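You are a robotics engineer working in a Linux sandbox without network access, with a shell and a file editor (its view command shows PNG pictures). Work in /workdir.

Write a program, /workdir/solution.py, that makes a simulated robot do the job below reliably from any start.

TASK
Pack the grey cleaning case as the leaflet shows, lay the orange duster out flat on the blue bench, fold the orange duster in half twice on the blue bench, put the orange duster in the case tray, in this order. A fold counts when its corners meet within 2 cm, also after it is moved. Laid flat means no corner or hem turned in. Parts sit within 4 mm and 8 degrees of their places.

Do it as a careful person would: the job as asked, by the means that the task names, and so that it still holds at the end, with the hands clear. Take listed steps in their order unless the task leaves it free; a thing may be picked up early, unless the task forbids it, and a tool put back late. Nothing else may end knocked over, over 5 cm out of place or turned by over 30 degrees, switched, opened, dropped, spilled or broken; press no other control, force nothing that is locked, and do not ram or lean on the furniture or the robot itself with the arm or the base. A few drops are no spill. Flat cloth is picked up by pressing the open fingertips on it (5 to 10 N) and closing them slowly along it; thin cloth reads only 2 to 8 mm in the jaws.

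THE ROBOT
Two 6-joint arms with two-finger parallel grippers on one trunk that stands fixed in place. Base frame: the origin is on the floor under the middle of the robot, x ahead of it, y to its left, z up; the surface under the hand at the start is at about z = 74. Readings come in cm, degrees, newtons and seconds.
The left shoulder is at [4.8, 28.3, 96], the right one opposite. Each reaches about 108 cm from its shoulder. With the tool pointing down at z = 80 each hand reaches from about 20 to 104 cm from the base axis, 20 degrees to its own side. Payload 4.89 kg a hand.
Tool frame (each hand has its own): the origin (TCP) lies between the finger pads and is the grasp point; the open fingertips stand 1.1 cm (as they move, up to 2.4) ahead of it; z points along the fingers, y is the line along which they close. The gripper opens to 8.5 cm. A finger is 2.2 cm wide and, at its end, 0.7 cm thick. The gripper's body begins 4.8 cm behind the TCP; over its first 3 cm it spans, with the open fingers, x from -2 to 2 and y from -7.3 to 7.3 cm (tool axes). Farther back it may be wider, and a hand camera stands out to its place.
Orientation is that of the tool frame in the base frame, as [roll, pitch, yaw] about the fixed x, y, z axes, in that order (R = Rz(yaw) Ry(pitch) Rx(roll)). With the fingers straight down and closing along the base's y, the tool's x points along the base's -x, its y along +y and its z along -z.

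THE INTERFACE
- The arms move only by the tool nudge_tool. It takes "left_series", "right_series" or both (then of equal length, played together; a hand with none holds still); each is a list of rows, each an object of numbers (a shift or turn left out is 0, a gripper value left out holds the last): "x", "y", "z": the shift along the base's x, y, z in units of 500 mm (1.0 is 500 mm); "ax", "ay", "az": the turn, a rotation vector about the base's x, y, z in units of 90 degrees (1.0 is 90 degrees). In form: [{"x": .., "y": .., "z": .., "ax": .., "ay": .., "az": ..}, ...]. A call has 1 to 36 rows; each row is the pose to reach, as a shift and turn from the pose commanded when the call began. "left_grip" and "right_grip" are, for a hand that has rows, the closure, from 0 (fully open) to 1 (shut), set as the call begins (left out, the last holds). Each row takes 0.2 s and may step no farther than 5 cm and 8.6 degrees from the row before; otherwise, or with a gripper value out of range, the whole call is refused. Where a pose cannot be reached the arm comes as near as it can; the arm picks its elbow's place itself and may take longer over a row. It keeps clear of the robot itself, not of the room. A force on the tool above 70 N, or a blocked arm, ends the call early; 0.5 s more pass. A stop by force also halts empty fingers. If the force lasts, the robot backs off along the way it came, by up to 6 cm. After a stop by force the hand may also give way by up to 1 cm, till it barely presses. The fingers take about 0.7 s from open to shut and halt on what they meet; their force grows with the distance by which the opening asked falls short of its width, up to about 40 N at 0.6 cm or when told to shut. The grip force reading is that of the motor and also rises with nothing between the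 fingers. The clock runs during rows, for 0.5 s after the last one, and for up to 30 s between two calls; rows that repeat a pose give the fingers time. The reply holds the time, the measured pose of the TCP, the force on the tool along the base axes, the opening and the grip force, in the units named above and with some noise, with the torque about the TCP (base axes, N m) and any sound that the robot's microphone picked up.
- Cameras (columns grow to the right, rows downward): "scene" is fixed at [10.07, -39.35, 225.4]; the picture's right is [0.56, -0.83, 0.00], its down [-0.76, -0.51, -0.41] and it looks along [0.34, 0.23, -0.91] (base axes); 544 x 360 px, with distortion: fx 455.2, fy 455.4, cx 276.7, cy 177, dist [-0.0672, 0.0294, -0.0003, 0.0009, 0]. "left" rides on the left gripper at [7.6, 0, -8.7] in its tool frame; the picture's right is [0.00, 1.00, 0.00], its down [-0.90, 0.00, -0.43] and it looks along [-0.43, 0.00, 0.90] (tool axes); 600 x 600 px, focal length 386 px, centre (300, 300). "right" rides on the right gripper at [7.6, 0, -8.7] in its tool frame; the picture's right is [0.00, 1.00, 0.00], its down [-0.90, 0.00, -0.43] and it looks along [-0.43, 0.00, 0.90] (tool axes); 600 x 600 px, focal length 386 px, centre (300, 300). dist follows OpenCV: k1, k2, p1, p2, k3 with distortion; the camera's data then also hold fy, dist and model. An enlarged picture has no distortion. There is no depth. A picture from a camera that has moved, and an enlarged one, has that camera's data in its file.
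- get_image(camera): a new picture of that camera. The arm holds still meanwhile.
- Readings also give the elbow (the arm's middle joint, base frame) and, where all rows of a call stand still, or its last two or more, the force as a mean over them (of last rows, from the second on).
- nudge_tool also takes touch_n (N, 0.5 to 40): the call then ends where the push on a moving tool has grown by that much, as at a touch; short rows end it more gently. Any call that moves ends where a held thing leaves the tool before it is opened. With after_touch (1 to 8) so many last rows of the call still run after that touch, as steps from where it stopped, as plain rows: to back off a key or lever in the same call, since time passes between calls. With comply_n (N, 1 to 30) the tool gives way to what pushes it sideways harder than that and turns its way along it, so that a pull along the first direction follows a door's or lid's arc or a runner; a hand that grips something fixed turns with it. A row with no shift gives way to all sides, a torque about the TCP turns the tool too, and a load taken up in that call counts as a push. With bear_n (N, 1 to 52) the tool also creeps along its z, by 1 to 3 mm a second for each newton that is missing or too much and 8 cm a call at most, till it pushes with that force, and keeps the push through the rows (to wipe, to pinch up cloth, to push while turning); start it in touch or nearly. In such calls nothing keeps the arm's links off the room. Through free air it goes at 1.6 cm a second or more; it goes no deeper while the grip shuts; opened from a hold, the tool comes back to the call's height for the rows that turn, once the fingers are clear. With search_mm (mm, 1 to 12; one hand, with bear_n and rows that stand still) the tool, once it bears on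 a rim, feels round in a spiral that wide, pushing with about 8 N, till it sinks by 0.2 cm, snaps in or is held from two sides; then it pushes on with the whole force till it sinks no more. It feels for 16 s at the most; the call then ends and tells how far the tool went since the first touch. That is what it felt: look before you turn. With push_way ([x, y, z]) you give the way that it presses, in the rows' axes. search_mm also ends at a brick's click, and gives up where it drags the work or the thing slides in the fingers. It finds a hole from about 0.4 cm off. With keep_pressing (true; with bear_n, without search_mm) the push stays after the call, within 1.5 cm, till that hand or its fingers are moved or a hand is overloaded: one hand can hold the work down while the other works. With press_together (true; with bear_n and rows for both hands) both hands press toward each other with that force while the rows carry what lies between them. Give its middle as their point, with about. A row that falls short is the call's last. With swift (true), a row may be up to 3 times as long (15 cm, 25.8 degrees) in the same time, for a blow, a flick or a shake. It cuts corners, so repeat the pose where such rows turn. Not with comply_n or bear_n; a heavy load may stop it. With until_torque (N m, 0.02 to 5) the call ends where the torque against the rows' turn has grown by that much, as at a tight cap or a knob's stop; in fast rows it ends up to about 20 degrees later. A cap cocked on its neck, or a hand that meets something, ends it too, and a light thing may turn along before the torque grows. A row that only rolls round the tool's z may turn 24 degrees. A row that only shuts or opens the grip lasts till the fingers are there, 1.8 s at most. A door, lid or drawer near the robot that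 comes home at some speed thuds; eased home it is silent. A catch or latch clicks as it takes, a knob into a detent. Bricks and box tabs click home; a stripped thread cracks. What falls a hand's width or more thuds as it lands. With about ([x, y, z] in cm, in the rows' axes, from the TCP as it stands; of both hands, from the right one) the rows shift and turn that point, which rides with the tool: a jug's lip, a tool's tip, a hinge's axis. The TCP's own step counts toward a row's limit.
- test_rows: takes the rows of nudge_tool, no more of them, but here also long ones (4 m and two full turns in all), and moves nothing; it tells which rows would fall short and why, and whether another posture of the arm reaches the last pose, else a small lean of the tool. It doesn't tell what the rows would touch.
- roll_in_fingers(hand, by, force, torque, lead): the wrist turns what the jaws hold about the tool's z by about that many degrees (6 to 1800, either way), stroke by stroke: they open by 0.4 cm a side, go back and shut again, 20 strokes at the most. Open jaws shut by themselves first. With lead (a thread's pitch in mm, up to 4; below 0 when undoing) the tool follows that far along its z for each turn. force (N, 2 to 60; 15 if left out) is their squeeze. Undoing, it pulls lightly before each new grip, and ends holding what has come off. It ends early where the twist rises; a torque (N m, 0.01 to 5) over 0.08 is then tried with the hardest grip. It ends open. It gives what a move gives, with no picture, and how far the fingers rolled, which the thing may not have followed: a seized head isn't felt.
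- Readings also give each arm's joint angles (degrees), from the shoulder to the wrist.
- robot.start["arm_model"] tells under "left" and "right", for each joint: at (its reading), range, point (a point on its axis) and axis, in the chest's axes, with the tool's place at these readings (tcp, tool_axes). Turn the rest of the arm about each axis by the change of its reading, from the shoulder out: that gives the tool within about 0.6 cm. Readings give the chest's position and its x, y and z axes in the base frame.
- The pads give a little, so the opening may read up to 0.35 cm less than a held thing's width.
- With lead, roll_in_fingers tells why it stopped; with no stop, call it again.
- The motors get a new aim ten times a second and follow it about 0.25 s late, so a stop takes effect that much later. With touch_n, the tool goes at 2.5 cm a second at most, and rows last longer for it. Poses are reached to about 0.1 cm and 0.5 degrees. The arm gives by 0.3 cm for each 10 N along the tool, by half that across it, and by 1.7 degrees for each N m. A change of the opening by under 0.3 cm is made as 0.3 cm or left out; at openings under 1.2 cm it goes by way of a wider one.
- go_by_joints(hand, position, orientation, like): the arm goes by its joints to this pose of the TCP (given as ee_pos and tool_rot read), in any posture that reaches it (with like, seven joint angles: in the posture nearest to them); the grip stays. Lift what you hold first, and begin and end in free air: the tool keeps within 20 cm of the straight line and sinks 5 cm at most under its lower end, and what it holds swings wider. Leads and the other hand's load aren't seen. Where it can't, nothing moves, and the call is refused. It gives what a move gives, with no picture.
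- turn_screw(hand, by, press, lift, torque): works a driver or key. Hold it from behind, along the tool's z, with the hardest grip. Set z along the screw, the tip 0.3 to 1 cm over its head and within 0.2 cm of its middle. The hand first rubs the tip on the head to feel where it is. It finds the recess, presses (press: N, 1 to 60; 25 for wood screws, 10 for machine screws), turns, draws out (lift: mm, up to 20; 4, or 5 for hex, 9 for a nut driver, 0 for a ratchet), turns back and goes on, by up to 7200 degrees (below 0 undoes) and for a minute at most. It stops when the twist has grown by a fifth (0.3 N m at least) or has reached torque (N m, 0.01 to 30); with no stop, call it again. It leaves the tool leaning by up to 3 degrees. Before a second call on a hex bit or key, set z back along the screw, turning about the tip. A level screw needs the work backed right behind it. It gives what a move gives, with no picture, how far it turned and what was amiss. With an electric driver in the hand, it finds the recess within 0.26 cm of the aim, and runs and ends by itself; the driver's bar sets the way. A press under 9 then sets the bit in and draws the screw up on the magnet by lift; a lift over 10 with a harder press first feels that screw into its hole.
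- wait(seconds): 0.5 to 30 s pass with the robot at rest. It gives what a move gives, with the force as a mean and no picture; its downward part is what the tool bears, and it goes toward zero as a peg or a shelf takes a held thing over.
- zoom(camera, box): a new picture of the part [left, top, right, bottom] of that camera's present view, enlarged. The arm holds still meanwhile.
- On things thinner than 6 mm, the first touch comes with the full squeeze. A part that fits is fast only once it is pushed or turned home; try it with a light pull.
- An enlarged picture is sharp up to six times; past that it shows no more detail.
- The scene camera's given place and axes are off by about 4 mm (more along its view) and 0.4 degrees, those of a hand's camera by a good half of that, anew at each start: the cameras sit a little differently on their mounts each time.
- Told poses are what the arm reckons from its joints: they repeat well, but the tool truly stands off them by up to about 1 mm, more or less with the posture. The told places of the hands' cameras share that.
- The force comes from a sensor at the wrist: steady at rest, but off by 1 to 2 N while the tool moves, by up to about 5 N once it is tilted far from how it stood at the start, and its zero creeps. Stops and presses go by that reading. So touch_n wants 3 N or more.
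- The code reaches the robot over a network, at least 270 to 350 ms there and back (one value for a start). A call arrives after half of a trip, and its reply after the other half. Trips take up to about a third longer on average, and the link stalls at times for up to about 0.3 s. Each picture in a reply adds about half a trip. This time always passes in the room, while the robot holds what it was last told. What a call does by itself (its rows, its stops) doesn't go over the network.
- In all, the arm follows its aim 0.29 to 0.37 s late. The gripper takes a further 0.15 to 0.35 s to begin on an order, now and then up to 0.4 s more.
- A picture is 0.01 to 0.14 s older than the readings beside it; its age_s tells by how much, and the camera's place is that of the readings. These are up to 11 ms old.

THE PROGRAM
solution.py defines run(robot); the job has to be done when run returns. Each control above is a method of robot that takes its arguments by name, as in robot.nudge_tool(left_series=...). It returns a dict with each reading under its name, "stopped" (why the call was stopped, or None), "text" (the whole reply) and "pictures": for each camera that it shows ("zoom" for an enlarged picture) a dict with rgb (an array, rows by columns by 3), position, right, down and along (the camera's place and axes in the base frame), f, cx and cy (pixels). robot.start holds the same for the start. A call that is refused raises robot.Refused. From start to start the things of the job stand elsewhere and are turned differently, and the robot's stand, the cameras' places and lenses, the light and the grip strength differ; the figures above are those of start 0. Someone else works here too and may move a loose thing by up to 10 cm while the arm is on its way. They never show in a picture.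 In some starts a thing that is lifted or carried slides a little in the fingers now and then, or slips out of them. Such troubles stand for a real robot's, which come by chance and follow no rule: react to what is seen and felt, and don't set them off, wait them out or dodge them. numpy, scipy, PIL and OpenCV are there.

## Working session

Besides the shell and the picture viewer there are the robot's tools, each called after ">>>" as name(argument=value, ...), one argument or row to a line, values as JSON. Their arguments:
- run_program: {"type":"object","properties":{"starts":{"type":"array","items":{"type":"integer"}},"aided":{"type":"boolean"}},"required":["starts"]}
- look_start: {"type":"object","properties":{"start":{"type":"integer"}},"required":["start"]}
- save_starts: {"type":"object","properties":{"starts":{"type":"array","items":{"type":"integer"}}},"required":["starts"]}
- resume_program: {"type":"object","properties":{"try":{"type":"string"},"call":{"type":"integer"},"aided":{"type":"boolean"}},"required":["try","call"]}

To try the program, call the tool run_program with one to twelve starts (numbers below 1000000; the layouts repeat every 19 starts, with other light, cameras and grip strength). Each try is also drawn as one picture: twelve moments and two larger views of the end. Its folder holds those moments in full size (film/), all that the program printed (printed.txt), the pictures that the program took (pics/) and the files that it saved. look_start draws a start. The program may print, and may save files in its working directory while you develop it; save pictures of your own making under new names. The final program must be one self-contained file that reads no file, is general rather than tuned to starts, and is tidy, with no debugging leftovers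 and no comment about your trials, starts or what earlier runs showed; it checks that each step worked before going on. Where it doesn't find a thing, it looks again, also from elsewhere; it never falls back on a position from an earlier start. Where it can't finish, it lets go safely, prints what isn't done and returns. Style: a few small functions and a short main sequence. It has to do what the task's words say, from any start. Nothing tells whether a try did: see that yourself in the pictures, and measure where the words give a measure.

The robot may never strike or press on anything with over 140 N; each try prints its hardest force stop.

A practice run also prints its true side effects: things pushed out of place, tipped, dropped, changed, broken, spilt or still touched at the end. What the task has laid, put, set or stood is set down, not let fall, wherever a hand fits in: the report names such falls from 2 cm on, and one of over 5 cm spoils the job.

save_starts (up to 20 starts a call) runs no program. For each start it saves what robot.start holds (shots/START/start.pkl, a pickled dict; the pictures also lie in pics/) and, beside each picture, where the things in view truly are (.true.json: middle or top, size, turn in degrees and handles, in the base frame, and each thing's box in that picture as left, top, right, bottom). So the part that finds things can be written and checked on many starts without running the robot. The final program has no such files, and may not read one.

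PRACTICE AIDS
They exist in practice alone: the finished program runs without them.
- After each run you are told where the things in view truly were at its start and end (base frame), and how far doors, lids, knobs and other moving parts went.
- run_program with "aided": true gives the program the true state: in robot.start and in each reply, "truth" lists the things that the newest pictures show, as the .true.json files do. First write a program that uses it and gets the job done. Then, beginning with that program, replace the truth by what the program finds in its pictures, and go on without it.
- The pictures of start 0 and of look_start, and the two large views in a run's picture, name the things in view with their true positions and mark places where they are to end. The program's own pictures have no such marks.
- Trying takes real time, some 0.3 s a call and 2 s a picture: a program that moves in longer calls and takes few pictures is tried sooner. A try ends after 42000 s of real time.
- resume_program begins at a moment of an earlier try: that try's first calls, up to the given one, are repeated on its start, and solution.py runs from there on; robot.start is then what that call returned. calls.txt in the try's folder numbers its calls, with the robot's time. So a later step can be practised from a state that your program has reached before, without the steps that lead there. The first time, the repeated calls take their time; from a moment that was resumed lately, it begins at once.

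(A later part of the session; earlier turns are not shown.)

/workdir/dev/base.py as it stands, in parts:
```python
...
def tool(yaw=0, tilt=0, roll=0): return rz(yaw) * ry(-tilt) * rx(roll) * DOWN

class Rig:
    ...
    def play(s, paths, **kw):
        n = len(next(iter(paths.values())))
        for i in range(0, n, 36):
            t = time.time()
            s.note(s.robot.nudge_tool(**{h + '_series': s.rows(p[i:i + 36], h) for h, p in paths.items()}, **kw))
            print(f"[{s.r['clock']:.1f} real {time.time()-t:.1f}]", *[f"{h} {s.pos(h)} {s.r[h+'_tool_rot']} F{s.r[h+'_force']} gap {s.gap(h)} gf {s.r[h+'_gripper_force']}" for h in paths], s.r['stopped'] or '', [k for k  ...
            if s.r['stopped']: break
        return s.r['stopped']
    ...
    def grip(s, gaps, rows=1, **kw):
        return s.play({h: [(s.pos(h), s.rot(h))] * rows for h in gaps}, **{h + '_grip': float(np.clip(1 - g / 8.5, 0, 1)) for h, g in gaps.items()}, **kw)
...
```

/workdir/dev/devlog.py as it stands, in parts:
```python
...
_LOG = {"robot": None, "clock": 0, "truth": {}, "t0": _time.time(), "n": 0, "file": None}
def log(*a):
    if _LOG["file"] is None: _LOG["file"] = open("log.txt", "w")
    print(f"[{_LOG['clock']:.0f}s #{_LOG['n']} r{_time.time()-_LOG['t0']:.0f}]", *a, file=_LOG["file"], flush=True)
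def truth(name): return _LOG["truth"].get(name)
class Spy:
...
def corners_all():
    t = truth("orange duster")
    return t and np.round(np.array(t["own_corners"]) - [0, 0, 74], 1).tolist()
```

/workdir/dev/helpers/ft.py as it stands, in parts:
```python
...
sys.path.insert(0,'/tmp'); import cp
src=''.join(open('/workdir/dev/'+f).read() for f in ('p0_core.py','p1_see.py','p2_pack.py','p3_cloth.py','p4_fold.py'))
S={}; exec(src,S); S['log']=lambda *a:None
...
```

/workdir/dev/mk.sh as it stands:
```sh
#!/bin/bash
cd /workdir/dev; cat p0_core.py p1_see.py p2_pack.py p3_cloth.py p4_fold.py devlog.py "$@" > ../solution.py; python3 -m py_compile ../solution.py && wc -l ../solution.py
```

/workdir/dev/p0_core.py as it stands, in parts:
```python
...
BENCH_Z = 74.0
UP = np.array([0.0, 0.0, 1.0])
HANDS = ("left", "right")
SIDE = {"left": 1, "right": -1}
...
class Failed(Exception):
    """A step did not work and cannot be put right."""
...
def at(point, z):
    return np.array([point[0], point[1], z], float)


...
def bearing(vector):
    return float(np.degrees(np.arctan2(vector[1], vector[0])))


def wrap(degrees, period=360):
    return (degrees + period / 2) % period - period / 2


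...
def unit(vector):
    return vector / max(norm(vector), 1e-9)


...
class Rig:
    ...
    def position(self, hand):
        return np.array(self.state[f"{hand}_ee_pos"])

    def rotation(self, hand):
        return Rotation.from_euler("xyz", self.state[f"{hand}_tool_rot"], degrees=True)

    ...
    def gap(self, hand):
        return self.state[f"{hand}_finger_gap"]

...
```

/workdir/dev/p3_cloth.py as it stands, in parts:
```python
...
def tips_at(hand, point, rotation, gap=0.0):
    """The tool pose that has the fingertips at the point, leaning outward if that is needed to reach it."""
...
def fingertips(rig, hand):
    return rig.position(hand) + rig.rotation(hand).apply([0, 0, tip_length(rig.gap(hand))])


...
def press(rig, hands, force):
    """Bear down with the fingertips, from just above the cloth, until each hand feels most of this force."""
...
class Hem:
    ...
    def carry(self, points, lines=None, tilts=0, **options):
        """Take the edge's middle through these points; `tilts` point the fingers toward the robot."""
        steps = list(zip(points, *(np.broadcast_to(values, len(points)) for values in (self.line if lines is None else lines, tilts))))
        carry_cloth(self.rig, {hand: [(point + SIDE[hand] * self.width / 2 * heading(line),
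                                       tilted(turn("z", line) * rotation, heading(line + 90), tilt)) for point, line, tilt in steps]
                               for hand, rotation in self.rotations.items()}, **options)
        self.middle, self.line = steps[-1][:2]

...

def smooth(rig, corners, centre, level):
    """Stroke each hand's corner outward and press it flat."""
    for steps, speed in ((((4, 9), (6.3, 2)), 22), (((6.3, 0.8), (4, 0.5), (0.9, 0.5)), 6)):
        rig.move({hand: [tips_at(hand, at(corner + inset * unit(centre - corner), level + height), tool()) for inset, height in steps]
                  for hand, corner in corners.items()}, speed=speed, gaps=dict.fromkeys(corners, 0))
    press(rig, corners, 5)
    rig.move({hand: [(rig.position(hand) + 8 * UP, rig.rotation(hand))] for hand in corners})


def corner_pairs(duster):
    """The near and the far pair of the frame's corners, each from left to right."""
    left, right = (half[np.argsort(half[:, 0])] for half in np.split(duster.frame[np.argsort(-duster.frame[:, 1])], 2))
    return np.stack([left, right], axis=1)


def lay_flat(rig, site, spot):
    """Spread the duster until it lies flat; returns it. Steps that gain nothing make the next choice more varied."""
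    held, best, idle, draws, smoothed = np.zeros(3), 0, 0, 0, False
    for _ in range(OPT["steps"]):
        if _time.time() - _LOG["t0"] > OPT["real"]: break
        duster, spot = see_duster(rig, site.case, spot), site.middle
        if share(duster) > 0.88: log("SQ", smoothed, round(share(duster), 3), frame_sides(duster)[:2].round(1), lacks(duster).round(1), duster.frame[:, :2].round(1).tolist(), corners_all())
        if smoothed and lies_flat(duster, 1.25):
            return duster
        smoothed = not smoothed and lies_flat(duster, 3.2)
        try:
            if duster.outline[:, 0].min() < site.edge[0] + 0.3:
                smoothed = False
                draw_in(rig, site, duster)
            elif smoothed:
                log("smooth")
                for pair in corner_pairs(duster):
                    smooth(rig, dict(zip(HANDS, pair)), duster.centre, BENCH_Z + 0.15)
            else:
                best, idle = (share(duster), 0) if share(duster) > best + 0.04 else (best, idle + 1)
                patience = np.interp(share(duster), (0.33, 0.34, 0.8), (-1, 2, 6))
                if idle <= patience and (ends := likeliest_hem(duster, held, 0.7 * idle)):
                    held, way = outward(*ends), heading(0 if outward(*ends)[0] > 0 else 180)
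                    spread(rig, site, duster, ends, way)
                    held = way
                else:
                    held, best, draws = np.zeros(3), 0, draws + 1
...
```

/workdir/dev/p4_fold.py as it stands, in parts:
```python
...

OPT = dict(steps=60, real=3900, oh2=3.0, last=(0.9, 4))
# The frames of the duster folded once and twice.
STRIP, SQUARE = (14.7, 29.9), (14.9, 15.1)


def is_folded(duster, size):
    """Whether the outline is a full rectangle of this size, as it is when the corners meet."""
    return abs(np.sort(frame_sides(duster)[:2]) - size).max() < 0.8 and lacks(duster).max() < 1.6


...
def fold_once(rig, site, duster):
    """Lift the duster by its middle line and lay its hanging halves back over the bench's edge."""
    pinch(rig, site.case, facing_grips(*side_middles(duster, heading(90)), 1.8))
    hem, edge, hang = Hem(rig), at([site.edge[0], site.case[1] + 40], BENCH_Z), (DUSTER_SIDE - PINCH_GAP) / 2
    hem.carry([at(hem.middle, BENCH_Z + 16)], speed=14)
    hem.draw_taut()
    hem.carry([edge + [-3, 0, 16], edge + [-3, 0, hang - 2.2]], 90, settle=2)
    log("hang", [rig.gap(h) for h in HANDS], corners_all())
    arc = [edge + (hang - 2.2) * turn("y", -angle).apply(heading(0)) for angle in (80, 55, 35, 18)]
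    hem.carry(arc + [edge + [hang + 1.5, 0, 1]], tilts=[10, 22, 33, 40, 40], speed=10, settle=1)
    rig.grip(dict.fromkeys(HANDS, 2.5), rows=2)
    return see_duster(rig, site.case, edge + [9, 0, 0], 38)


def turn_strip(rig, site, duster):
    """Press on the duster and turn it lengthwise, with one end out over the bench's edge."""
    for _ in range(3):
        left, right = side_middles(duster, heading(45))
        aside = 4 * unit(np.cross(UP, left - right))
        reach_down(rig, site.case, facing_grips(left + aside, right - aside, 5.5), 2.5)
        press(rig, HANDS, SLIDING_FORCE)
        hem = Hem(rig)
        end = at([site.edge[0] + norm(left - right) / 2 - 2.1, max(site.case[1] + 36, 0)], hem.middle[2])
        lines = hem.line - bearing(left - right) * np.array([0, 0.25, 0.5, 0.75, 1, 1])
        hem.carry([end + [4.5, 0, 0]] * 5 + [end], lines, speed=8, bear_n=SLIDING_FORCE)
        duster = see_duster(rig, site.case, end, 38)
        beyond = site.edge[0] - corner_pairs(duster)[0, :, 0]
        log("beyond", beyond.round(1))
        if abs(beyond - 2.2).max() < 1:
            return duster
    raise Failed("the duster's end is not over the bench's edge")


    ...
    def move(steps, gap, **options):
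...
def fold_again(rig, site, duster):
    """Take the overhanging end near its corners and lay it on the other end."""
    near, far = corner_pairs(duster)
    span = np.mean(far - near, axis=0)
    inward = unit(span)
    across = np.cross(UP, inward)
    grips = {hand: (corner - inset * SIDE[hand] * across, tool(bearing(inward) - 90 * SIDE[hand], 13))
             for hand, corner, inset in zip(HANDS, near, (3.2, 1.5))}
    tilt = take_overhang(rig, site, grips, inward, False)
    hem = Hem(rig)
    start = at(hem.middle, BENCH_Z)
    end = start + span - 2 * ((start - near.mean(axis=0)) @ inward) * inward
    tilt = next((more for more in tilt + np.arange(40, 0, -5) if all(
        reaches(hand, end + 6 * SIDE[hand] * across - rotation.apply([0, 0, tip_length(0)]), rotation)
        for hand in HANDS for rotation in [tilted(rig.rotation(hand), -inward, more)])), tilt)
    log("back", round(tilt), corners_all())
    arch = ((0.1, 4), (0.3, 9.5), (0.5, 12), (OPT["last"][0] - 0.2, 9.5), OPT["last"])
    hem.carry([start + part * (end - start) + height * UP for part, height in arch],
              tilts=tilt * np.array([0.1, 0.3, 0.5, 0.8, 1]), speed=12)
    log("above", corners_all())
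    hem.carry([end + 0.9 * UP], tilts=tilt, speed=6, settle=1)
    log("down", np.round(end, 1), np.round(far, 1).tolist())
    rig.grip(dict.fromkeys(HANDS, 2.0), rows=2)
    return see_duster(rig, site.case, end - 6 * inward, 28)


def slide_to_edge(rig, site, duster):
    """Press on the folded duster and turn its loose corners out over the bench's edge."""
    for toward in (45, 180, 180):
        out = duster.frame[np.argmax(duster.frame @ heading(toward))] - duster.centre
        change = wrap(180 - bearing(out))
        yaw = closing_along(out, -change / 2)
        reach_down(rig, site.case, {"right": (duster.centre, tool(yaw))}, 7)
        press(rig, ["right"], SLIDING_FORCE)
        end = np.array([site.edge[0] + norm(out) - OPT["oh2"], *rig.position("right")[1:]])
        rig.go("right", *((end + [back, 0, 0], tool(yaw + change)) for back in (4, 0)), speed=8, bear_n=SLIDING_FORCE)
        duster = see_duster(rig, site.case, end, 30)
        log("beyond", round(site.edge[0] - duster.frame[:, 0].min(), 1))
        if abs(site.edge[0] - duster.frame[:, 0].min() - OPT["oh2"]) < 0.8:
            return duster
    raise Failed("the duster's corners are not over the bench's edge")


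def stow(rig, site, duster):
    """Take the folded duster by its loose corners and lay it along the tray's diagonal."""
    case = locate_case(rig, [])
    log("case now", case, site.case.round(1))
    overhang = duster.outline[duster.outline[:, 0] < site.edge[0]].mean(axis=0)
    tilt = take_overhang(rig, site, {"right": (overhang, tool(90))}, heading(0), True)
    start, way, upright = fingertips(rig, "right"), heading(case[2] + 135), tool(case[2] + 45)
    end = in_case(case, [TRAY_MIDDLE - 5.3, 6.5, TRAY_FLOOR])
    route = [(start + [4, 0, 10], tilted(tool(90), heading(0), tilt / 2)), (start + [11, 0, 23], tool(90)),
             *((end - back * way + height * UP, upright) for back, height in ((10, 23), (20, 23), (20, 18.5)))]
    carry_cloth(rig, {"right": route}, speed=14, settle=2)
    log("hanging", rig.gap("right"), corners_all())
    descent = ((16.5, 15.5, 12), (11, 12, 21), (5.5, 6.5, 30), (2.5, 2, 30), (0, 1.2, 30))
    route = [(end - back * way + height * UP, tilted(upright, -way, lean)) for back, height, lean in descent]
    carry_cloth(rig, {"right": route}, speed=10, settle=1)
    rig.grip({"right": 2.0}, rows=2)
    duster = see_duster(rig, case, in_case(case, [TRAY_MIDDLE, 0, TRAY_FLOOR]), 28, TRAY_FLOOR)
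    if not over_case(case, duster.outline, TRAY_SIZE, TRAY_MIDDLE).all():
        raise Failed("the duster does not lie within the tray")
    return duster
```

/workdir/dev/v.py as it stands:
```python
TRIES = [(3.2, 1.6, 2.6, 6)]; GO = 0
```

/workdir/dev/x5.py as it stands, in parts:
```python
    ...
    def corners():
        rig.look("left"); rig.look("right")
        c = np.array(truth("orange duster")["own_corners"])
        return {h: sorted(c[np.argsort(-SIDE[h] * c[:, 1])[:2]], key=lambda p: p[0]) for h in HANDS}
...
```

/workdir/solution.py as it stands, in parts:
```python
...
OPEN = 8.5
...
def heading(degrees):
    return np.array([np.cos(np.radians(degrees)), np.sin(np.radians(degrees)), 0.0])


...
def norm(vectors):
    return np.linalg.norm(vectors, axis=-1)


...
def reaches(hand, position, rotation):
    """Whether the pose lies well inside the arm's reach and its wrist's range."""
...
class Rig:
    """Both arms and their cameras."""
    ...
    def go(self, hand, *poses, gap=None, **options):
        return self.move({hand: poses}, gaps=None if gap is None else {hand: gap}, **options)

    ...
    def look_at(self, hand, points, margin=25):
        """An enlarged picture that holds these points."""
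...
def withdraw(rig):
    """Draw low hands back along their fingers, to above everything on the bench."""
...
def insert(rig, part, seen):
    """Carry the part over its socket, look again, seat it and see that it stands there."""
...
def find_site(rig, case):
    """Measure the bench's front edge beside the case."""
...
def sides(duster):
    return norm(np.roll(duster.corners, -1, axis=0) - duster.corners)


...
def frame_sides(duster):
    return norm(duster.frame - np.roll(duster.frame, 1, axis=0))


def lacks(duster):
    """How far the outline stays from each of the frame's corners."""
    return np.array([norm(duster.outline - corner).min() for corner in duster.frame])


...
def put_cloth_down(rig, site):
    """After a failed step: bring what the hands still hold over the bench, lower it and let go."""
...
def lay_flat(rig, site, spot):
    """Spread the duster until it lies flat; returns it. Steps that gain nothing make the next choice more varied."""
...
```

>>> resume_program(
  try="073_start60",
  call=291,
  aided=true,
)

```text
start 60: the program ran to its end; ended at 779 s after 17 calls; force stops 0; side effects: none; picture: runs/076_start60/film.png
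truly, at the start (base frame, cm): contact cleaner can middle [49.1, 33.6, 80.2], turned -89.0 degrees; swab tube middle [44.9, 0.9, 78.4], turned 133.0 degrees; polish jar middle [57.0, 7.4, 76.7], turned 74.0 degrees; dusting brush middle [56.8, 24.8, 74.8], turned -117.0 degrees; spirit bottle middle [50.3, 40.6, 78.1], turned 8.0 degrees; dial oil vial middle [51.6, 16.1, 77.9], turned -91.0 degrees; orange duster middle [69.6, 23.5, 76.1], its own corners [[65.3, 21.3, 74.1], [71.4, 15.5, 74.1], [63.8, 23.5, 74.7], [72.0, 34.8, 74.1]], 23% lying open; blue bench top [74.8, -3.5, 74.0], turned -90.0 degrees; case tray top [54.7, -34.0, 74.4], turned -90.0 degrees; grey cleaning case middle [58.3, -34.0, 75.8], turned -90.0 degrees
truly, at the end (base frame, cm): contact cleaner can middle [68.7, -24.5, 80.8], turned 47.0 degrees; swab tube middle [68.6, -28.9, 79.0], turned 132.0 degrees; polish jar middle [68.7, -33.3, 77.4], turned 75.0 degrees; dusting brush middle [68.7, -37.4, 80.7], turned -90.0 degrees; spirit bottle middle [68.7, -40.9, 78.7], turned 10.0 degrees; dial oil vial middle [68.7, -44.6, 78.5], turned -90.0 degrees; orange duster middle [56.4, 14.3, 74.2], its own corners [[70.3, 29.6, 74.1], [71.4, 0.5, 74.1], [41.9, -0.9, 74.2], [41.9, 28.3, 74.9]], 99% lying open; blue bench top [74.8, -3.5, 74.0], turned -90.0 degrees; case tray top [54.7, -34.0, 74.4], turned -90.0 degrees
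```

```bash
cd /workdir; cat runs/076_start60/log.txt | cut -c1-220
```

```text
[754s #4 r5] duster 841 sides [28.4 28.7 28.8 26.6] [40.8 38.8] ('open', 0.99, 'z', [0.1, 2.1, 0.2, 1.0], 2.1)
[754s #4 r5] TRY 3.2 1.6 2.6 6
[763s #8 r19] pressed [[69.4, 29.8, 0.0], [70.6, 0.7, 0.0], [41.2, -1.0, 0.2], [40.6, 28.1, 1.0]] [3.24, 3.2]
[766s #10 r31] arched [[68.6, 29.0, 0.0], [69.9, 1.5, 0.0], [41.7, -0.5, 0.2], [41.7, 28.7, 1.0]] 75.3 [1.33, 1.33]
[768s #12 r40] opened [[69.8, 30.3, 0.0], [71.2, 0.2, 0.0], [42.0, -0.9, 0.2], [41.9, 28.3, 0.9]] 75.4
[778s #17 r52] duster 834 sides [28.1 28.9 28.7 28.5] [40.8 40. ] ('open', 0.99, 'z', [0.1, 0.1, 0.2, 0.9], 1.1)
[778s #17 r52] after [[70.3, 29.6, 0.1], [71.4, 0.5, 0.1], [41.9, -0.9, 0.2], [41.9, 28.3, 0.9]] [0.4 0.7 0.2 0.8]
```

```bash
cd /workdir; for r in runs/071_* runs/072_*; do echo -n "$r: "; grep -E "\] duster" $r/log.txt | python3 -c "
import sys,re
for l in sys.stdin:
    z=eval(re.search(r\"'z', (\[.*?\])\",l)[1]); 
    if min(z)<-2: print(sorted(z)[:2], l.split()[4], end='; ')
print()"; done; cat /tmp/seq.py; python3 /tmp/seq.py 072 | cut -c1-400
```

```text
runs/071_start0: 
runs/071_start1: [-3.1, 0.1] 606; 
runs/071_start11: [-6.4, -5.3] 638; 
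runs/071_start12: [-5.3, -3.9] 673; [-5.5, -4.4] 675; [-5.8, -4.0] 673; [-5.8, -4.0] 675; [-5.9, -4.1] 671; 
runs/071_start17: 
runs/071_start18: [-7.0, -5.6] 661; 
runs/071_start2: [-6.9, -6.6] 581; [-6.0, -5.8] 618; [-5.8, -5.7] 617; [-5.9, -5.6] 617; [-6.0, -5.6] 617; [-5.8, -5.6] 619; [-5.7, -5.6] 620; [-5.8, -5.6] 620; [-5.8, -5.6] 619; [-5.8, -5.6] 619; 
runs/071_start3: [-8.7, -6.1] 592; 
runs/071_start5: [-6.0, -5.5] 680; 
runs/071_start6: [-5.8, -5.7] 674; 
runs/071_start8: [-7.3, -6.7] 627; [-8.3, -7.3] 577; [-2.7, -0.1] 627; 
runs/071_start9: 
runs/072_start0: [-11.7, -11.5] 501; [-5.8, -5.6] 669; 
runs/072_start39: [-12.0, 0.1] 496; [-11.7, -11.4] 498; [-5.7, -5.5] 657; 
runs/072_start40: [-6.0, 0.1] 676; [-8.5, -6.0] 620; 
runs/072_start41: [-6.2, -5.0] 664; 
runs/072_start43: [-14.6, -14.5] 415; 
runs/072_start44: [-7.2, -7.2] 630; [-13.7, -13.0] 452; 
runs/072_start46: [-12.0, -11.8] 495; [-7.0, -6.5] 603; 
runs/072_start47: [-13.2, -12.9] 458; [-6.5, -6.0] 636; 
runs/072_start49: [-13.0, -12.3] 449; 
runs/072_start50: [-8.2, -6.4] 626; [-5.9, -5.8] 682; [-6.0, -6.0] 684; 
runs/072_start55: [-7.1, -6.7] 613; [-5.5, -4.8] 680; 
runs/072_start56: [-11.8, -9.7] 452; [-5.6, -5.2] 674; 
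import sys,re,glob
for run in sorted(glob.glob(f'/workdir/runs/{sys.argv[1]}_*')):
    out=[]
    for l in open(run+'/log.txt'):
        n=re.search(r'#(\d+)',l)[1]; b=l.split('] ',1)[1]
        if b.startswith('duster'):
            m=re.search(r"'open', ([\d.]+)",b); out.append(str(round(100*float(m[1]))) if m else str(round(float(b.split()[1])/8.47)))
        elif b.startswith('hem') and len(b.split())>4: out.append('h')
        elif b.startswith('draw'): out.append('d')
        elif b.startswith('smooth'): out.append('s')
        elif b.startswith('VARIANT'): out.append('\n   ['+','.join(re.findall(r': ([^,}]+)',b))+']')
        elif b.startswith('REC'):
            p=b.split()
            if p[2]=='flat': out.append(f'<flat#{n}>')
            else: out[-1]=f'{p[2]}:{p[3]}'
        elif b.startswith('FAILED'): out.append('F('+b[12:34].strip()+')#'+n)
        elif b.startswith('STOP'): out.append('S#'+n)
        elif b.startswith('pinched'):
            g=re.findall(r"\], ([\d.]+),",b)
            if any(float(x)<0.135 for x in g): out.append('x')
    print(run.split('start')[1],' '.join(out))
0 S#54 F(polish jar did not get)#54 
   [6.2,-1.2] 22 d 33 d 44 h 63 h 74 h 76 h 62 100 s 100 <flat#241> one:0.6 turned:0.5 two:1.6 slid:1.6 bent:1.6 tray:1.9 patted:1.8 
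   [4.0,-0.5] 27 d 62 h 91 h 82 100 s 100 <flat#387> one:6.8 turned:6.6 two:6.6 slid:6.6 bent:6.6 tray:7.8 patted:8.2 
   [6.2,-1.2] 30 d S#479 F(duster slipped out of)#479 29 d S#486 F(hands do not get to th)#486 29 d 30 d 28 d 39 h 35 d 42 h
39 
   [6.2,-1.2] 24 d 42 h x S#157 x x F(fingers did not pick u)#163 42 h x x 76 h 64 98 h 78 h 62 99 s 99 <flat#262> one:0.9 turned:1.1 two:1.1 slid:1.1 bent:1.1 tray:1.1 patted:1.1 
   [4.0,-0.5] 26 d x 49 h 46 h 41 h 49 h 44 d 50 h 75 h 84 h 80 99 s 100 <flat#497> one:1.0 turned:1.0 two:1.7 slid:1.7 bent:1.6 tray:1.9 patted:2.0 
   [6.2,-1.2]
40 F(left hand missed the d)#83 
   [4.0,-0.5] 20 d 44 h x 50 h 76 h 84 h x 85 h 80 h 72 h 82 99 h 83 h 72 h 77 100 s 100 <flat#369> one:0.6 turned:0.5 F(hands do not get to th)#397 
   [6.2,-1.2] 50 52 h 47 h 41 h S#443 x x x F(fingers did not pick u)#453 42 d 37 h 29 d 33 d x 33 d
41 S#73 F(dusting brush did not)#73 S#108 F(spirit bottle did not)#108 
   [4.0,-0.5] 23 d 37 h x 54 h 85 h 90 h 80 99 s 100 <flat#244> one:0.9 turned:1.2 two:2.1 slid:2.2 bent:2.2 tray:2.6 patted:2.5 
   [6.2,-1.2] 27 d 45 h 42 h 43 h 37 d 33 d 33 d 30 d 32 d 29 d 42 h 63 h 79 h 75 h
43 S#50 F(swab tube did not get)#50 S#103 F(dusting brush slipped)#103 F(dusting brush is not w)#114 F(left hand missed the d)#128 S#182 F(dial oil vial did not)#182 
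   [6.2,-1.2] 20 d 41 h x x x F(fingers did not pick u)#236 41 h x 47 h 42 h x x x F(fingers did not pick u)#284 43 h 38 d 59 h 54 h 79 h x 82 h 52 99 98 s 98 <flat#407> one:0.5 S#428 S#430 turned:0.5 two:1.5 slid:1.6 bent:1.4 tray:1.6 patted:1.5 
   [4.0,-0.5] 26 d 50 h 46 h 41 h 47 h 57 h
44 S#33 F(contact cleaner can di)#33 F(contact cleaner can sl)#44 S#45 S#97 F(polish jar did not get)#97 S#157 F(spirit bottle did not)#157 S#185 F(dial oil vial did not)#185 
   [4.0,-0.5] 23 d 30 d 67 h 81 h 77 100 s 100 <flat#303> one:0.6 turned:0.7 two:1.4 slid:1.4 bent:1.6 tray:7.0 patted:7.0 
   [6.2,-1.2] 25 d x 43 h 48 h x x x F(fingers did not pick u)#431 48 h 67 h 74 h 74 h 70 h 74 h 57 100 100 s 100 <flat#558> one:0.4 turned:0.8 two:2.5 slid:2.6 bent:2.7 tray:2.7 patted:2.7 
   [4.0,-0.5]
46 F(contact cleaner can sl)#21 
   [6.2,-1.2] 23 d 45 h x x 76 h 62 100 s 100 <flat#234> one:0.5 turned:1.6 two:1.7 slid:1.8 bent:1.5 tray:1.6 patted:1.5 
   [4.0,-0.5] 26 d 29 d 31 d 42 h x 34 d x 60 h 45 h x 40 h d 50 h 37 h x 87 h 74 97 s 98 h 94 h 79 84 h 89 h 87 h
47 S#50 F(swab tube did not get)#50 S#94 F(dusting brush did not)#94 S#105 F(dusting brush slipped)#105 
   [6.2,-1.2] 26 d 37 h 66 h 74 h 58 99 98 s 99 <flat#262> one:0.9 turned:0.9 two:1.8 slid:2.0 F(duster's corners are n)#313 
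   [4.0,-0.5] 27 d 51 h 45 h 38 h 37 d 48 h 65 h 84 h 76 100 s 100 <flat#457> one:1.3 turned:1.3 two:2.6 slid:4.3 bent:4.2 tray:4.2 patted:4.2 
   [6.2,-1.2] 33 h 43 h 52 h
49 
   [6.2,-1.2] 22 d x 56 h 45 h 44 h x x x F(fingers did not pick u)#192 43 d 42 h x 34 d 40 h d x 45 h x 43 h 53 h 66 h 67 h 72 h 69 93 h 74 h 57 98 97 s 99 <flat#419> one:1.7 turned:1.8 two:1.6 slid:1.3 bent:1.5 tray:7.3 patted:7.4 
   [4.0,-0.5] 26 d
50 
   [4.0,-0.5] 22 d 29 d 46 h 42 h x x x F(fingers did not pick u)#172 43 h 39 d 54 h 78 h 76 99 s 99 h 84 100 s 99 h 82 99 s 100 <flat#318> one:1.2 turned:1.2 two:2.4 slid:2.5 bent:2.6 tray:7.0 patted:7.0 
   [6.2,-1.2] 25 d x 37 h 31 d 35 h 32 d 37 h x x 45 h x 53 h 74 h 80 h
55 F(left hand missed the d)#83 
   [4.0,-0.5] 25 d 37 h 36 h x x x F(fingers did not pick u)#188 36 d 46 h x 45 h x 44 h x 67 h 85 h 78 h 76 100 s 99 h 89 h 82 100 s 100 <flat#366> one:2.0 turned:2.0 two:1.6 slid:1.7 bent:1.6 tray:1.9 patted:1.9 
   [6.2,-1.2] 27 d x 43 h 36 h 28 d 41 h 42 h
56 
   [6.2,-1.2] 22 d 50 h F(hands do not get to th)#155 50 h 49 h 65 h F(hands do not get to th)#191 65 h 58 h 59 h 76 h 58 97 s 97 <flat#277> one:0.6 turned:0.6 two:2.2 slid:2.2 bent:2.2 tray:2.4 patted:2.4 
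   [4.0,-0.5] 26 d 45 h 91 h 84 h 80 99 s 99 <flat#437> one:0.8 turned:0.8 two:2.7 slid:2.7 bent:2.5 tray:2.6 patted:2.6 
   [6.2,-1.2] 27 d x
```

```bash
cd /workdir/dev; python3 - <<'E'
s=open('p3_cloth.py').read()
a=s.index('def smooth('); b=s.index('def corner_pairs(')
s=s[:a]+'''def smooth(rig, corners, centre, gap):
    """Stroke a corner outward with each hand and press it flat; open fingers then arch it to take out its curl."""
    inward = {hand: unit(centre - corner) for hand, corner in zip(HANDS, corners)}
    for steps, speed in ((((4, 9), (6.4, 2)), 22), (((6.4, 0.95), (4, 0.65), (1, 0.65)), 6)):
        rig.move({hand: [tips_at(hand, at(corner + (inset + gap / 2) * way, BENCH_Z + height),
                                 tool(wrap(bearing(way) - 45, 90) - 45 * SIDE[hand]), gap) for inset, height in steps]
                  for (hand, way), corner in zip(inward.items(), corners)}, speed=speed, gaps=dict.fromkeys(HANDS, gap))
    press(rig, HANDS, 6)
    if gap:
        rig.grip(dict.fromkeys(HANDS, gap / 2), rows=3, bear_n=6)
        rig.play({hand: [(rig.position(hand) - gap / 4 * way, rig.rotation(hand))] * 3 for hand, way in inward.items()},
                 dict.fromkeys(HANDS, gap), bear_n=6)
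    rig.move({hand: [(rig.position(hand) + 8 * UP, rig.rotation(hand))] for hand in HANDS})


'''+s[b:]
s=s.replace('''                for pair in corner_pairs(duster):
                    smooth(rig, dict(zip(HANDS, pair)), duster.centre, BENCH_Z + 0.15)
''','''                for corners, gap in zip(corner_pairs(duster), (0, 3.2)):
                    smooth(rig, corners, duster.centre, gap)
''')
s=s.replace('''    for _ in range(OPT["steps"]):
        if _time.time() - _LOG["t0"] > OPT["real"]: break
''','''    for _ in range(70):
''')
open('p3_cloth.py','w').write(s)

s=open('p4_fold.py').read()
s=s.replace('OPT = dict(steps=60, real=3900, oh2=3.0, last=(0.9, 4))\n','')
s=s.replace('STRIP, SQUARE = (14.7, 29.9), (14.9, 15.1)\n','''STRIP, SQUARE = (14.7, 29.9), (14.9, 15.1)
# How far the strip's end and the square's loose corners are slid out over the bench's edge, to be taken there.
END_OVERHANG, CORNER_OVERHANG = 2.15, 3.0
''')
s=s.replace('OPT["oh2"]','CORNER_OVERHANG').replace('/ 2 - 2.1,','/ 2 - END_OVERHANG,').replace('abs(beyond - 2.2)','abs(beyond - END_OVERHANG)')
s=s.replace('(OPT["last"][0] - 0.2, 9.5), OPT["last"])','(0.7, 9.5), (0.9, 4))')
s=s.replace('''    hem.carry([edge + [-3, 0, 16], edge + [-3, 0, hang - 2.2]], 90, settle=2)
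''','''    hem.carry([edge + [-4, 0, 16]], 90, speed=14, settle=4)
    log("out", corners_all())
    hem.carry([edge + [-4, 0, hang - 2.2]], speed=8, settle=2)
''')
s=s.replace('''    start, way, upright = fingertips(rig, "right")''','''    if rig.gap("right") < 0.37:
        raise Failed("the fingers do not hold all four layers")
    start, way, upright = fingertips(rig, "right")''')
open('p4_fold.py','w').write(s)
E
grep -h "clamped \[([0-9.]*, [0-9.]*)\]" ../runs/07[1-5]_*/log.txt | cut -c1-150 | sort -k5 | awk '{print $5}' | tr '\n' ' '; echo; grep -h "hanging" ../runs/07[3-5]_*/log.txt | awk '{print $5}' | tr '\n' ' '
```

```text
[(0.15, [(0.19, [(0.26, [(0.28, [(0.32, [(0.32, [(0.32, [(0.32, [(0.32, [(0.33, [(0.36, [(0.39, [(0.39, [(0.4, [(0.4, [(0.4, [(0.41, [(0.41, [(0.43, [(0.43, [(0.43, [(0.43, [(0.44, [(0.44, [(0.44, [(0.44, [(0.44, [(0.44, [(0.44, [(0.44, [(0.45, [(0.45, [(0.45, [(0.45, [(0.47, [(0.48, 
0.45 0.4 0.4 0.4 0.4 0.4 0.43 0.39 0.4 0.43 0.43 0.45 0.4 0.4 0.43 0.44 
```

```bash
cd /workdir; for r in runs/07[1-5]_*; do grep -E "clamped|hanging|REC . (slid|tray)|taut" $r/log.txt | python3 -c "
import sys,re
L=[l.split('] ',1)[1].strip() for l in sys.stdin]
for i,l in enumerate(L):
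    m=re.match(r'clamped \[\(([\d.]+), ([\d.]+)\)\] ',l)
    if m:
        two=[x for x in L[:i] if x.startswith('clamped [(') and x.count('(')==2][-1]
        one=[x for x in L[:i] if x.startswith('taut')][-1]
        nxt=[x for x in L[i:i+3] if ' tray ' in x]; prev=[x for x in L[:i] if ' slid ' in x]
        print('$r'[5:], m[1], m[2], 'two', re.findall(r'\(([\d.]+),',two), 'one', re.findall(r'\(([\d.]+),',one), 'miss', prev[-1].split()[3] if prev else None, nxt[0].split()[3] if nxt else None)
"; done | sort -k2
```

```text
072_start47 0.15 23.1 two ['0.33', '0.33'] one ['0.22', '0.22'] miss 4.3 4.2
072_start0 0.19 39.5 two ['0.19', '0.31'] one ['0.24', '0.24'] miss 6.6 7.8
072_start50 0.26 33.1 two ['0.26', '0.23'] one ['0.23', '0.23'] miss 2.5 7.0
072_start41 0.28 42.9 two ['0.32', '0.24'] one ['0.24', '0.2'] miss 2.2 2.6
072_start49 0.32 35.8 two ['0.43', '0.23'] one ['0.23', '0.23'] miss 1.3 7.3
071_start18 0.32 38.9 two ['0.36', '0.24'] one ['0.24', '0.24'] miss 1.4 1.3
072_start46 0.32 39.6 two ['0.24', '0.28'] one ['0.24', '0.24'] miss 1.8 1.6
072_start44 0.32 42.6 two ['0.24', '0.32'] one ['0.24', '0.2'] miss 1.4 7.0
072_start44 0.32 42.8 two ['0.28', '0.24'] one ['0.2', '0.24'] miss 2.6 2.7
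072_start39 0.33 41.8 two ['0.29', '0.23'] one ['0.2', '0.2'] miss 1.1 1.1
072_start0 0.36 40.1 two ['0.29', '0.29'] one ['0.24', '0.24'] miss 1.6 1.9
073_start62 0.39 22.4 two ['0.31', '0.27'] one ['0.23', '0.23'] miss 2.3 2.0
071_start8 0.39 34.9 two ['0.36', '0.25'] one ['0.25', '0.25'] miss 3.2 3.2
073_start69 0.4 22.7 two ['0.29', '0.29'] one ['0.25', '0.25'] miss 1.4 1.3
072_start56 0.4 31.4 two ['0.32', '0.29'] one ['0.25', '0.25'] miss 2.2 2.4
072_start56 0.4 31.7 two ['0.32', '0.29'] one ['0.25', '0.25'] miss 2.7 2.6
072_start43 0.41 42.5 two ['0.29', '0.23'] one ['0.23', '0.2'] miss 1.6 1.6
071_start5 0.41 42.8 two ['0.31', '0.24'] one ['0.2', '0.24'] miss 1.0 1.0
073_start66 0.43 19.4 two ['0.36', '0.32'] one ['0.25', '0.25'] miss 1.9 1.6
073_start61 0.43 24.5 two ['0.27', '0.27'] one ['0.23', '0.23'] miss 0.8 0.7
073_start75 0.43 24.5 two ['0.32', '0.27'] one ['0.24', '0.24'] miss 1.0 0.9
071_start11 0.43 28.2 two ['0.29', '0.29'] one ['0.24', '0.24'] miss 2.5 2.2
075_start60 0.44 24.6 two ['0.36', '0.29'] one ['0.23', '0.23'] miss 1.2 1.3
073_start59 0.44 25.3 two ['0.32', '0.28'] one ['0.24', '0.24'] miss 1.3 1.5
073_start63 0.44 25.8 two ['0.33', '0.29'] one ['0.23', '0.23'] miss 1.6 1.1
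073_start59 0.44 25.9 two ['0.32', '0.28'] one ['0.24', '0.24'] miss 1.8 1.5
073_start58 0.44 29.9 two ['0.29', '0.29'] one ['0.23', '0.23'] miss 1.3 1.0
073_start60 0.44 33.5 two ['0.23', '0.29'] one ['0.23', '0.23'] miss 2.0 1.8
073_start60 0.44 33.8 two ['0.29', '0.23'] one ['0.23', '0.23'] miss 1.9 2.3
072_start39 0.44 9.9 two ['0.29', '0.23'] one ['0.2', '0.23'] miss 1.7 1.9
071_start6 0.45 20.0 two ['0.28', '0.38'] one ['0.24', '0.24'] miss 1.7 1.5
073_start68 0.45 21.6 two ['0.28', '0.28'] one ['0.25', '0.25'] miss 1.9 1.3
073_start68 0.45 21.9 two ['0.35', '0.28'] one ['0.25', '0.25'] miss 1.3 1.7
073_start57 0.45 26.9 two ['0.33', '0.28'] one ['0.25', '0.25'] miss 1.2 1.1
073_start66 0.47 19.7 two ['0.32', '0.29'] one ['0.25', '0.25'] miss 2.3 2.7
072_start55 0.48 9.8 two ['0.44', '0.27'] one ['0.23', '0.23'] miss 1.7 1.9
```

```bash
cd /workdir/dev; python3 - <<'E'
s=open('p4_fold.py').read()
s=s.replace('''    if rig.gap("right") < 0.37:
''','''    if rig.gap("right") + rig.state["right_gripper_force"] / 250 < 0.46:
''')
s=s.replace('''        raise Failed("the duster does not lie within the tray")
    return duster''','''        raise Failed("the duster does not lie within the tray")
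    return duster
''').rstrip('\n')+'\n'
open('p4_fold.py','w').write(s)
E
cat > p5_main.py <<'E'


# ---------------------------------------------------------------- the job

def fold_and_stow(rig, site, duster):
    """Fold the flat duster twice and put it in the tray, checking its outline after each step."""
    for step, size in ((fold_once, STRIP), (turn_strip, STRIP), (fold_again, SQUARE), (slide_to_edge, SQUARE), (stow, SQUARE)):
        duster = step(rig, site, duster)
        if not is_folded(duster, size):
            raise Failed("the duster's corners do not meet")


def put_duster_away(rig, case):
    """Lay the duster flat, fold it and stow it; after a failed step, begin again by laying it flat."""
    site, spot = find_site(rig, case), at(case[:2] + [11, 63], BENCH_Z)
    for _ in range(6):
        duster, spot = lay_flat(rig, site, spot), site.middle
        try:
            return fold_and_stow(rig, site, duster)
        except Failed as failure:
            log("FAILED:", failure)
            put_cloth_down(rig, site)
    raise Failed("the duster is not folded and stowed")


def run(robot):
    rig = Rig(robot)
    try:
        put_duster_away(rig, pack(rig))
        print("Done: the case is packed and the folded duster lies in its tray.")
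    except Failed as failure:
        print(f"Not done: {failure}.")
    rig.grip({hand: min(rig.gap(hand) + 1.5, OPEN) for hand in HANDS}, rows=2)
    withdraw(rig)
E
cat > wrap.py <<'E'

_CYCLE = [0]
def record(rig, stage, duster, size=None):
    if stage != "flat": rig.look_at("right", duster.corners, 20)
    t = truth("orange duster")
    flag = "" if size is None or is_folded(duster, size) else "!"
    if not t:
        return log("REC", _CYCLE[0], stage, "-" + flag, frame_sides(duster)[:2].round(1), lacks(duster).round(1))
    c = np.array(t["own_corners"])
    pairs = [(i, j) for i in range(4) for j in range(i) if norm(c[i] - c[j]) < 9]
    row = dict(cycle=_CYCLE[0], stage=stage, call=_LOG["n"], opt={}, corners=c.tolist(), top=t["top_z"], sides=sides(duster).round(1).tolist(), area=round(duster.area),
               seen=duster.corners[:, :2].round(2).tolist(), miss=round(max([float(norm(c[i] - c[j])) for i, j in pairs] + [0]), 1), pairs=len(pairs))
    with open("cycles.jsonl", "a") as f: f.write(_json.dumps(row) + "\n")
    log("REC", _CYCLE[0], stage, str(row["miss"]) + flag, row["pairs"], corners_all(), frame_sides(duster)[:2].round(1), lacks(duster).round(1))
    if stage in ("two", "tray") and SLANT:
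        yaw = 45 if stage == "two" else 90
        corner = duster.frame[np.argmax(duster.frame @ heading(45 if stage == "two" else 135))]
        for back, height, tilt in ((9, 17, 10), (20, 11, 32)):
            rig.go("right", (at(corner - back * heading(yaw), 95), tool(yaw, tilt)), (at(corner - back * heading(yaw), BENCH_Z + height), tool(yaw, tilt)), settle=1)
            rig.look_at("right", [corner + UP], 70); log("slant", stage, yaw, corner.round(2).tolist())
        withdraw(rig)

def _wrap(name, stage, size):
    f = globals()[name]
    def g(rig, site, x):
        if stage == "flat": _CYCLE[0] += 1; log("VARIANT", {})
        duster = f(rig, site, x); record(rig, stage, duster, size); return duster
    globals()[name] = g
for _a in (("lay_flat", "flat", None), ("fold_once", "one", STRIP), ("turn_strip", "turned", STRIP), ("fold_again", "two", SQUARE), ("slide_to_edge", "slid", SQUARE), ("stow", "tray", SQUARE)): _wrap(*_a)
_pack, _run = pack, run
def pack(rig):
    case = _pack(rig); log("PACKED", case.round(2), rig.mount["right"].round(3).tolist()); return case
def run(robot): _run(Spy(robot)); log("END")
E
sed -i 's/p4_fold.py devlog.py/p4_fold.py p5_main.py devlog.py/' mk.sh; echo 'SLANT = True' > v.py; ./mk.sh wrap.py v.py; grep -n "OPT\|_time" p[0-5]*.py
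cat > /tmp/undef.py <<'E'
import ast,sys,builtins,symtable
src=open(sys.argv[1]).read(); top=symtable.symtable(src,'x','exec')
G={s.get_name() for s in top.get_symbols() if s.is_assigned() or s.is_imported() or s.is_namespace()}
used=set()
def walk(t):
    for s in t.get_symbols():
        if s.is_referenced() and (s.is_global() or t is top):
            used.add(s.get_name())
            if s.get_name() not in G and not hasattr(builtins,s.get_name()): print('undefined',s.get_name(),'in',t.get_name())
        if t is not top and t.get_type()=='function' and s.is_local() and not s.is_referenced() and not s.get_name().startswith(('_','.')) and s.get_name()!='self':
            if not any(c.lookup(s.get_name()) for c in t.get_children() if s.get_name() in c.get_identifiers()): print('unused local',s.get_name(),'in',t.get_name())
    for c in t.get_children(): walk(c)
walk(top); print('unused globals',sorted(G-used))
E
cp /tmp/undef.py helpers/; python3 /tmp/undef.py ../solution.py
python3 - <<'E'
import sys; sys.path.insert(0,'/workdir')
import solution as S, numpy as np
for corner in ([40,0],[40,28],[35,15],[80,15],[70,-5]):
  print([S.reaches("right", S.at(np.array([*corner,0.]) - b*S.heading(45), 74+h), S.tool(45,t)) for b,h,t in ((9,17,10),(20,11,32))])
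for corner in ([38,-22],[58,-38],[43,-37],[53,-22]):
  print([S.reaches("right", S.at(np.array([*corner,0.]) - b*S.heading(90), 74+h), S.tool(90,t)) for b,h,t in ((9,17,10),(20,11,32))])
E
```

```text
1710 ../solution.py
unused local position in play
unused local rotation in play
unused local times in move
unused local rows in grip
unused local position in hulls
unused local rotation in hulls
unused local extra in solids
unused local rim in solids
unused local size in solids
unused local level in likeness
unused local part in joint_likeness
unused local place in joint_likeness
unused local place in best_likeness
unused local shifts in best_likeness
unused local level in guesses
unused local pixel in guesses
unused local allowed in find_part
unused local start in fit_case
unused local z in colours
unused local along in trace
unused local spot in look_down
unused local height in look_down
unused local case in reach_down
unused local centre in reach_down
unused local layers in pinch
unused local above in pinch
unused local weak in pinch
unused local rotation in carry
unused local route in put_cloth_down
unused local end in lay_route
unused local way in lay_route
unused local held in likeliest_hem
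unused local distance in draw_in
unused local centre in smooth
unused local steps in smooth
unused local way in smooth
unused local position in move
unused local s in _note
unused local c in fold_truth
unused local R in fold_truth
unused local point in corners_from
unused globals ['BOTTLE', 'CAN', 'JAR', 'TUBE', 'VIAL', 'cloth_truth', 'corners_from', 'fold_truth', 'resumed']
[np.True_, False]
[np.True_, np.True_]
[np.True_, np.True_]
[np.True_, np.True_]
[np.True_, np.True_]
[np.True_, np.True_]
[np.True_, np.True_]
[np.True_, np.True_]
[np.True_, np.True_]
```

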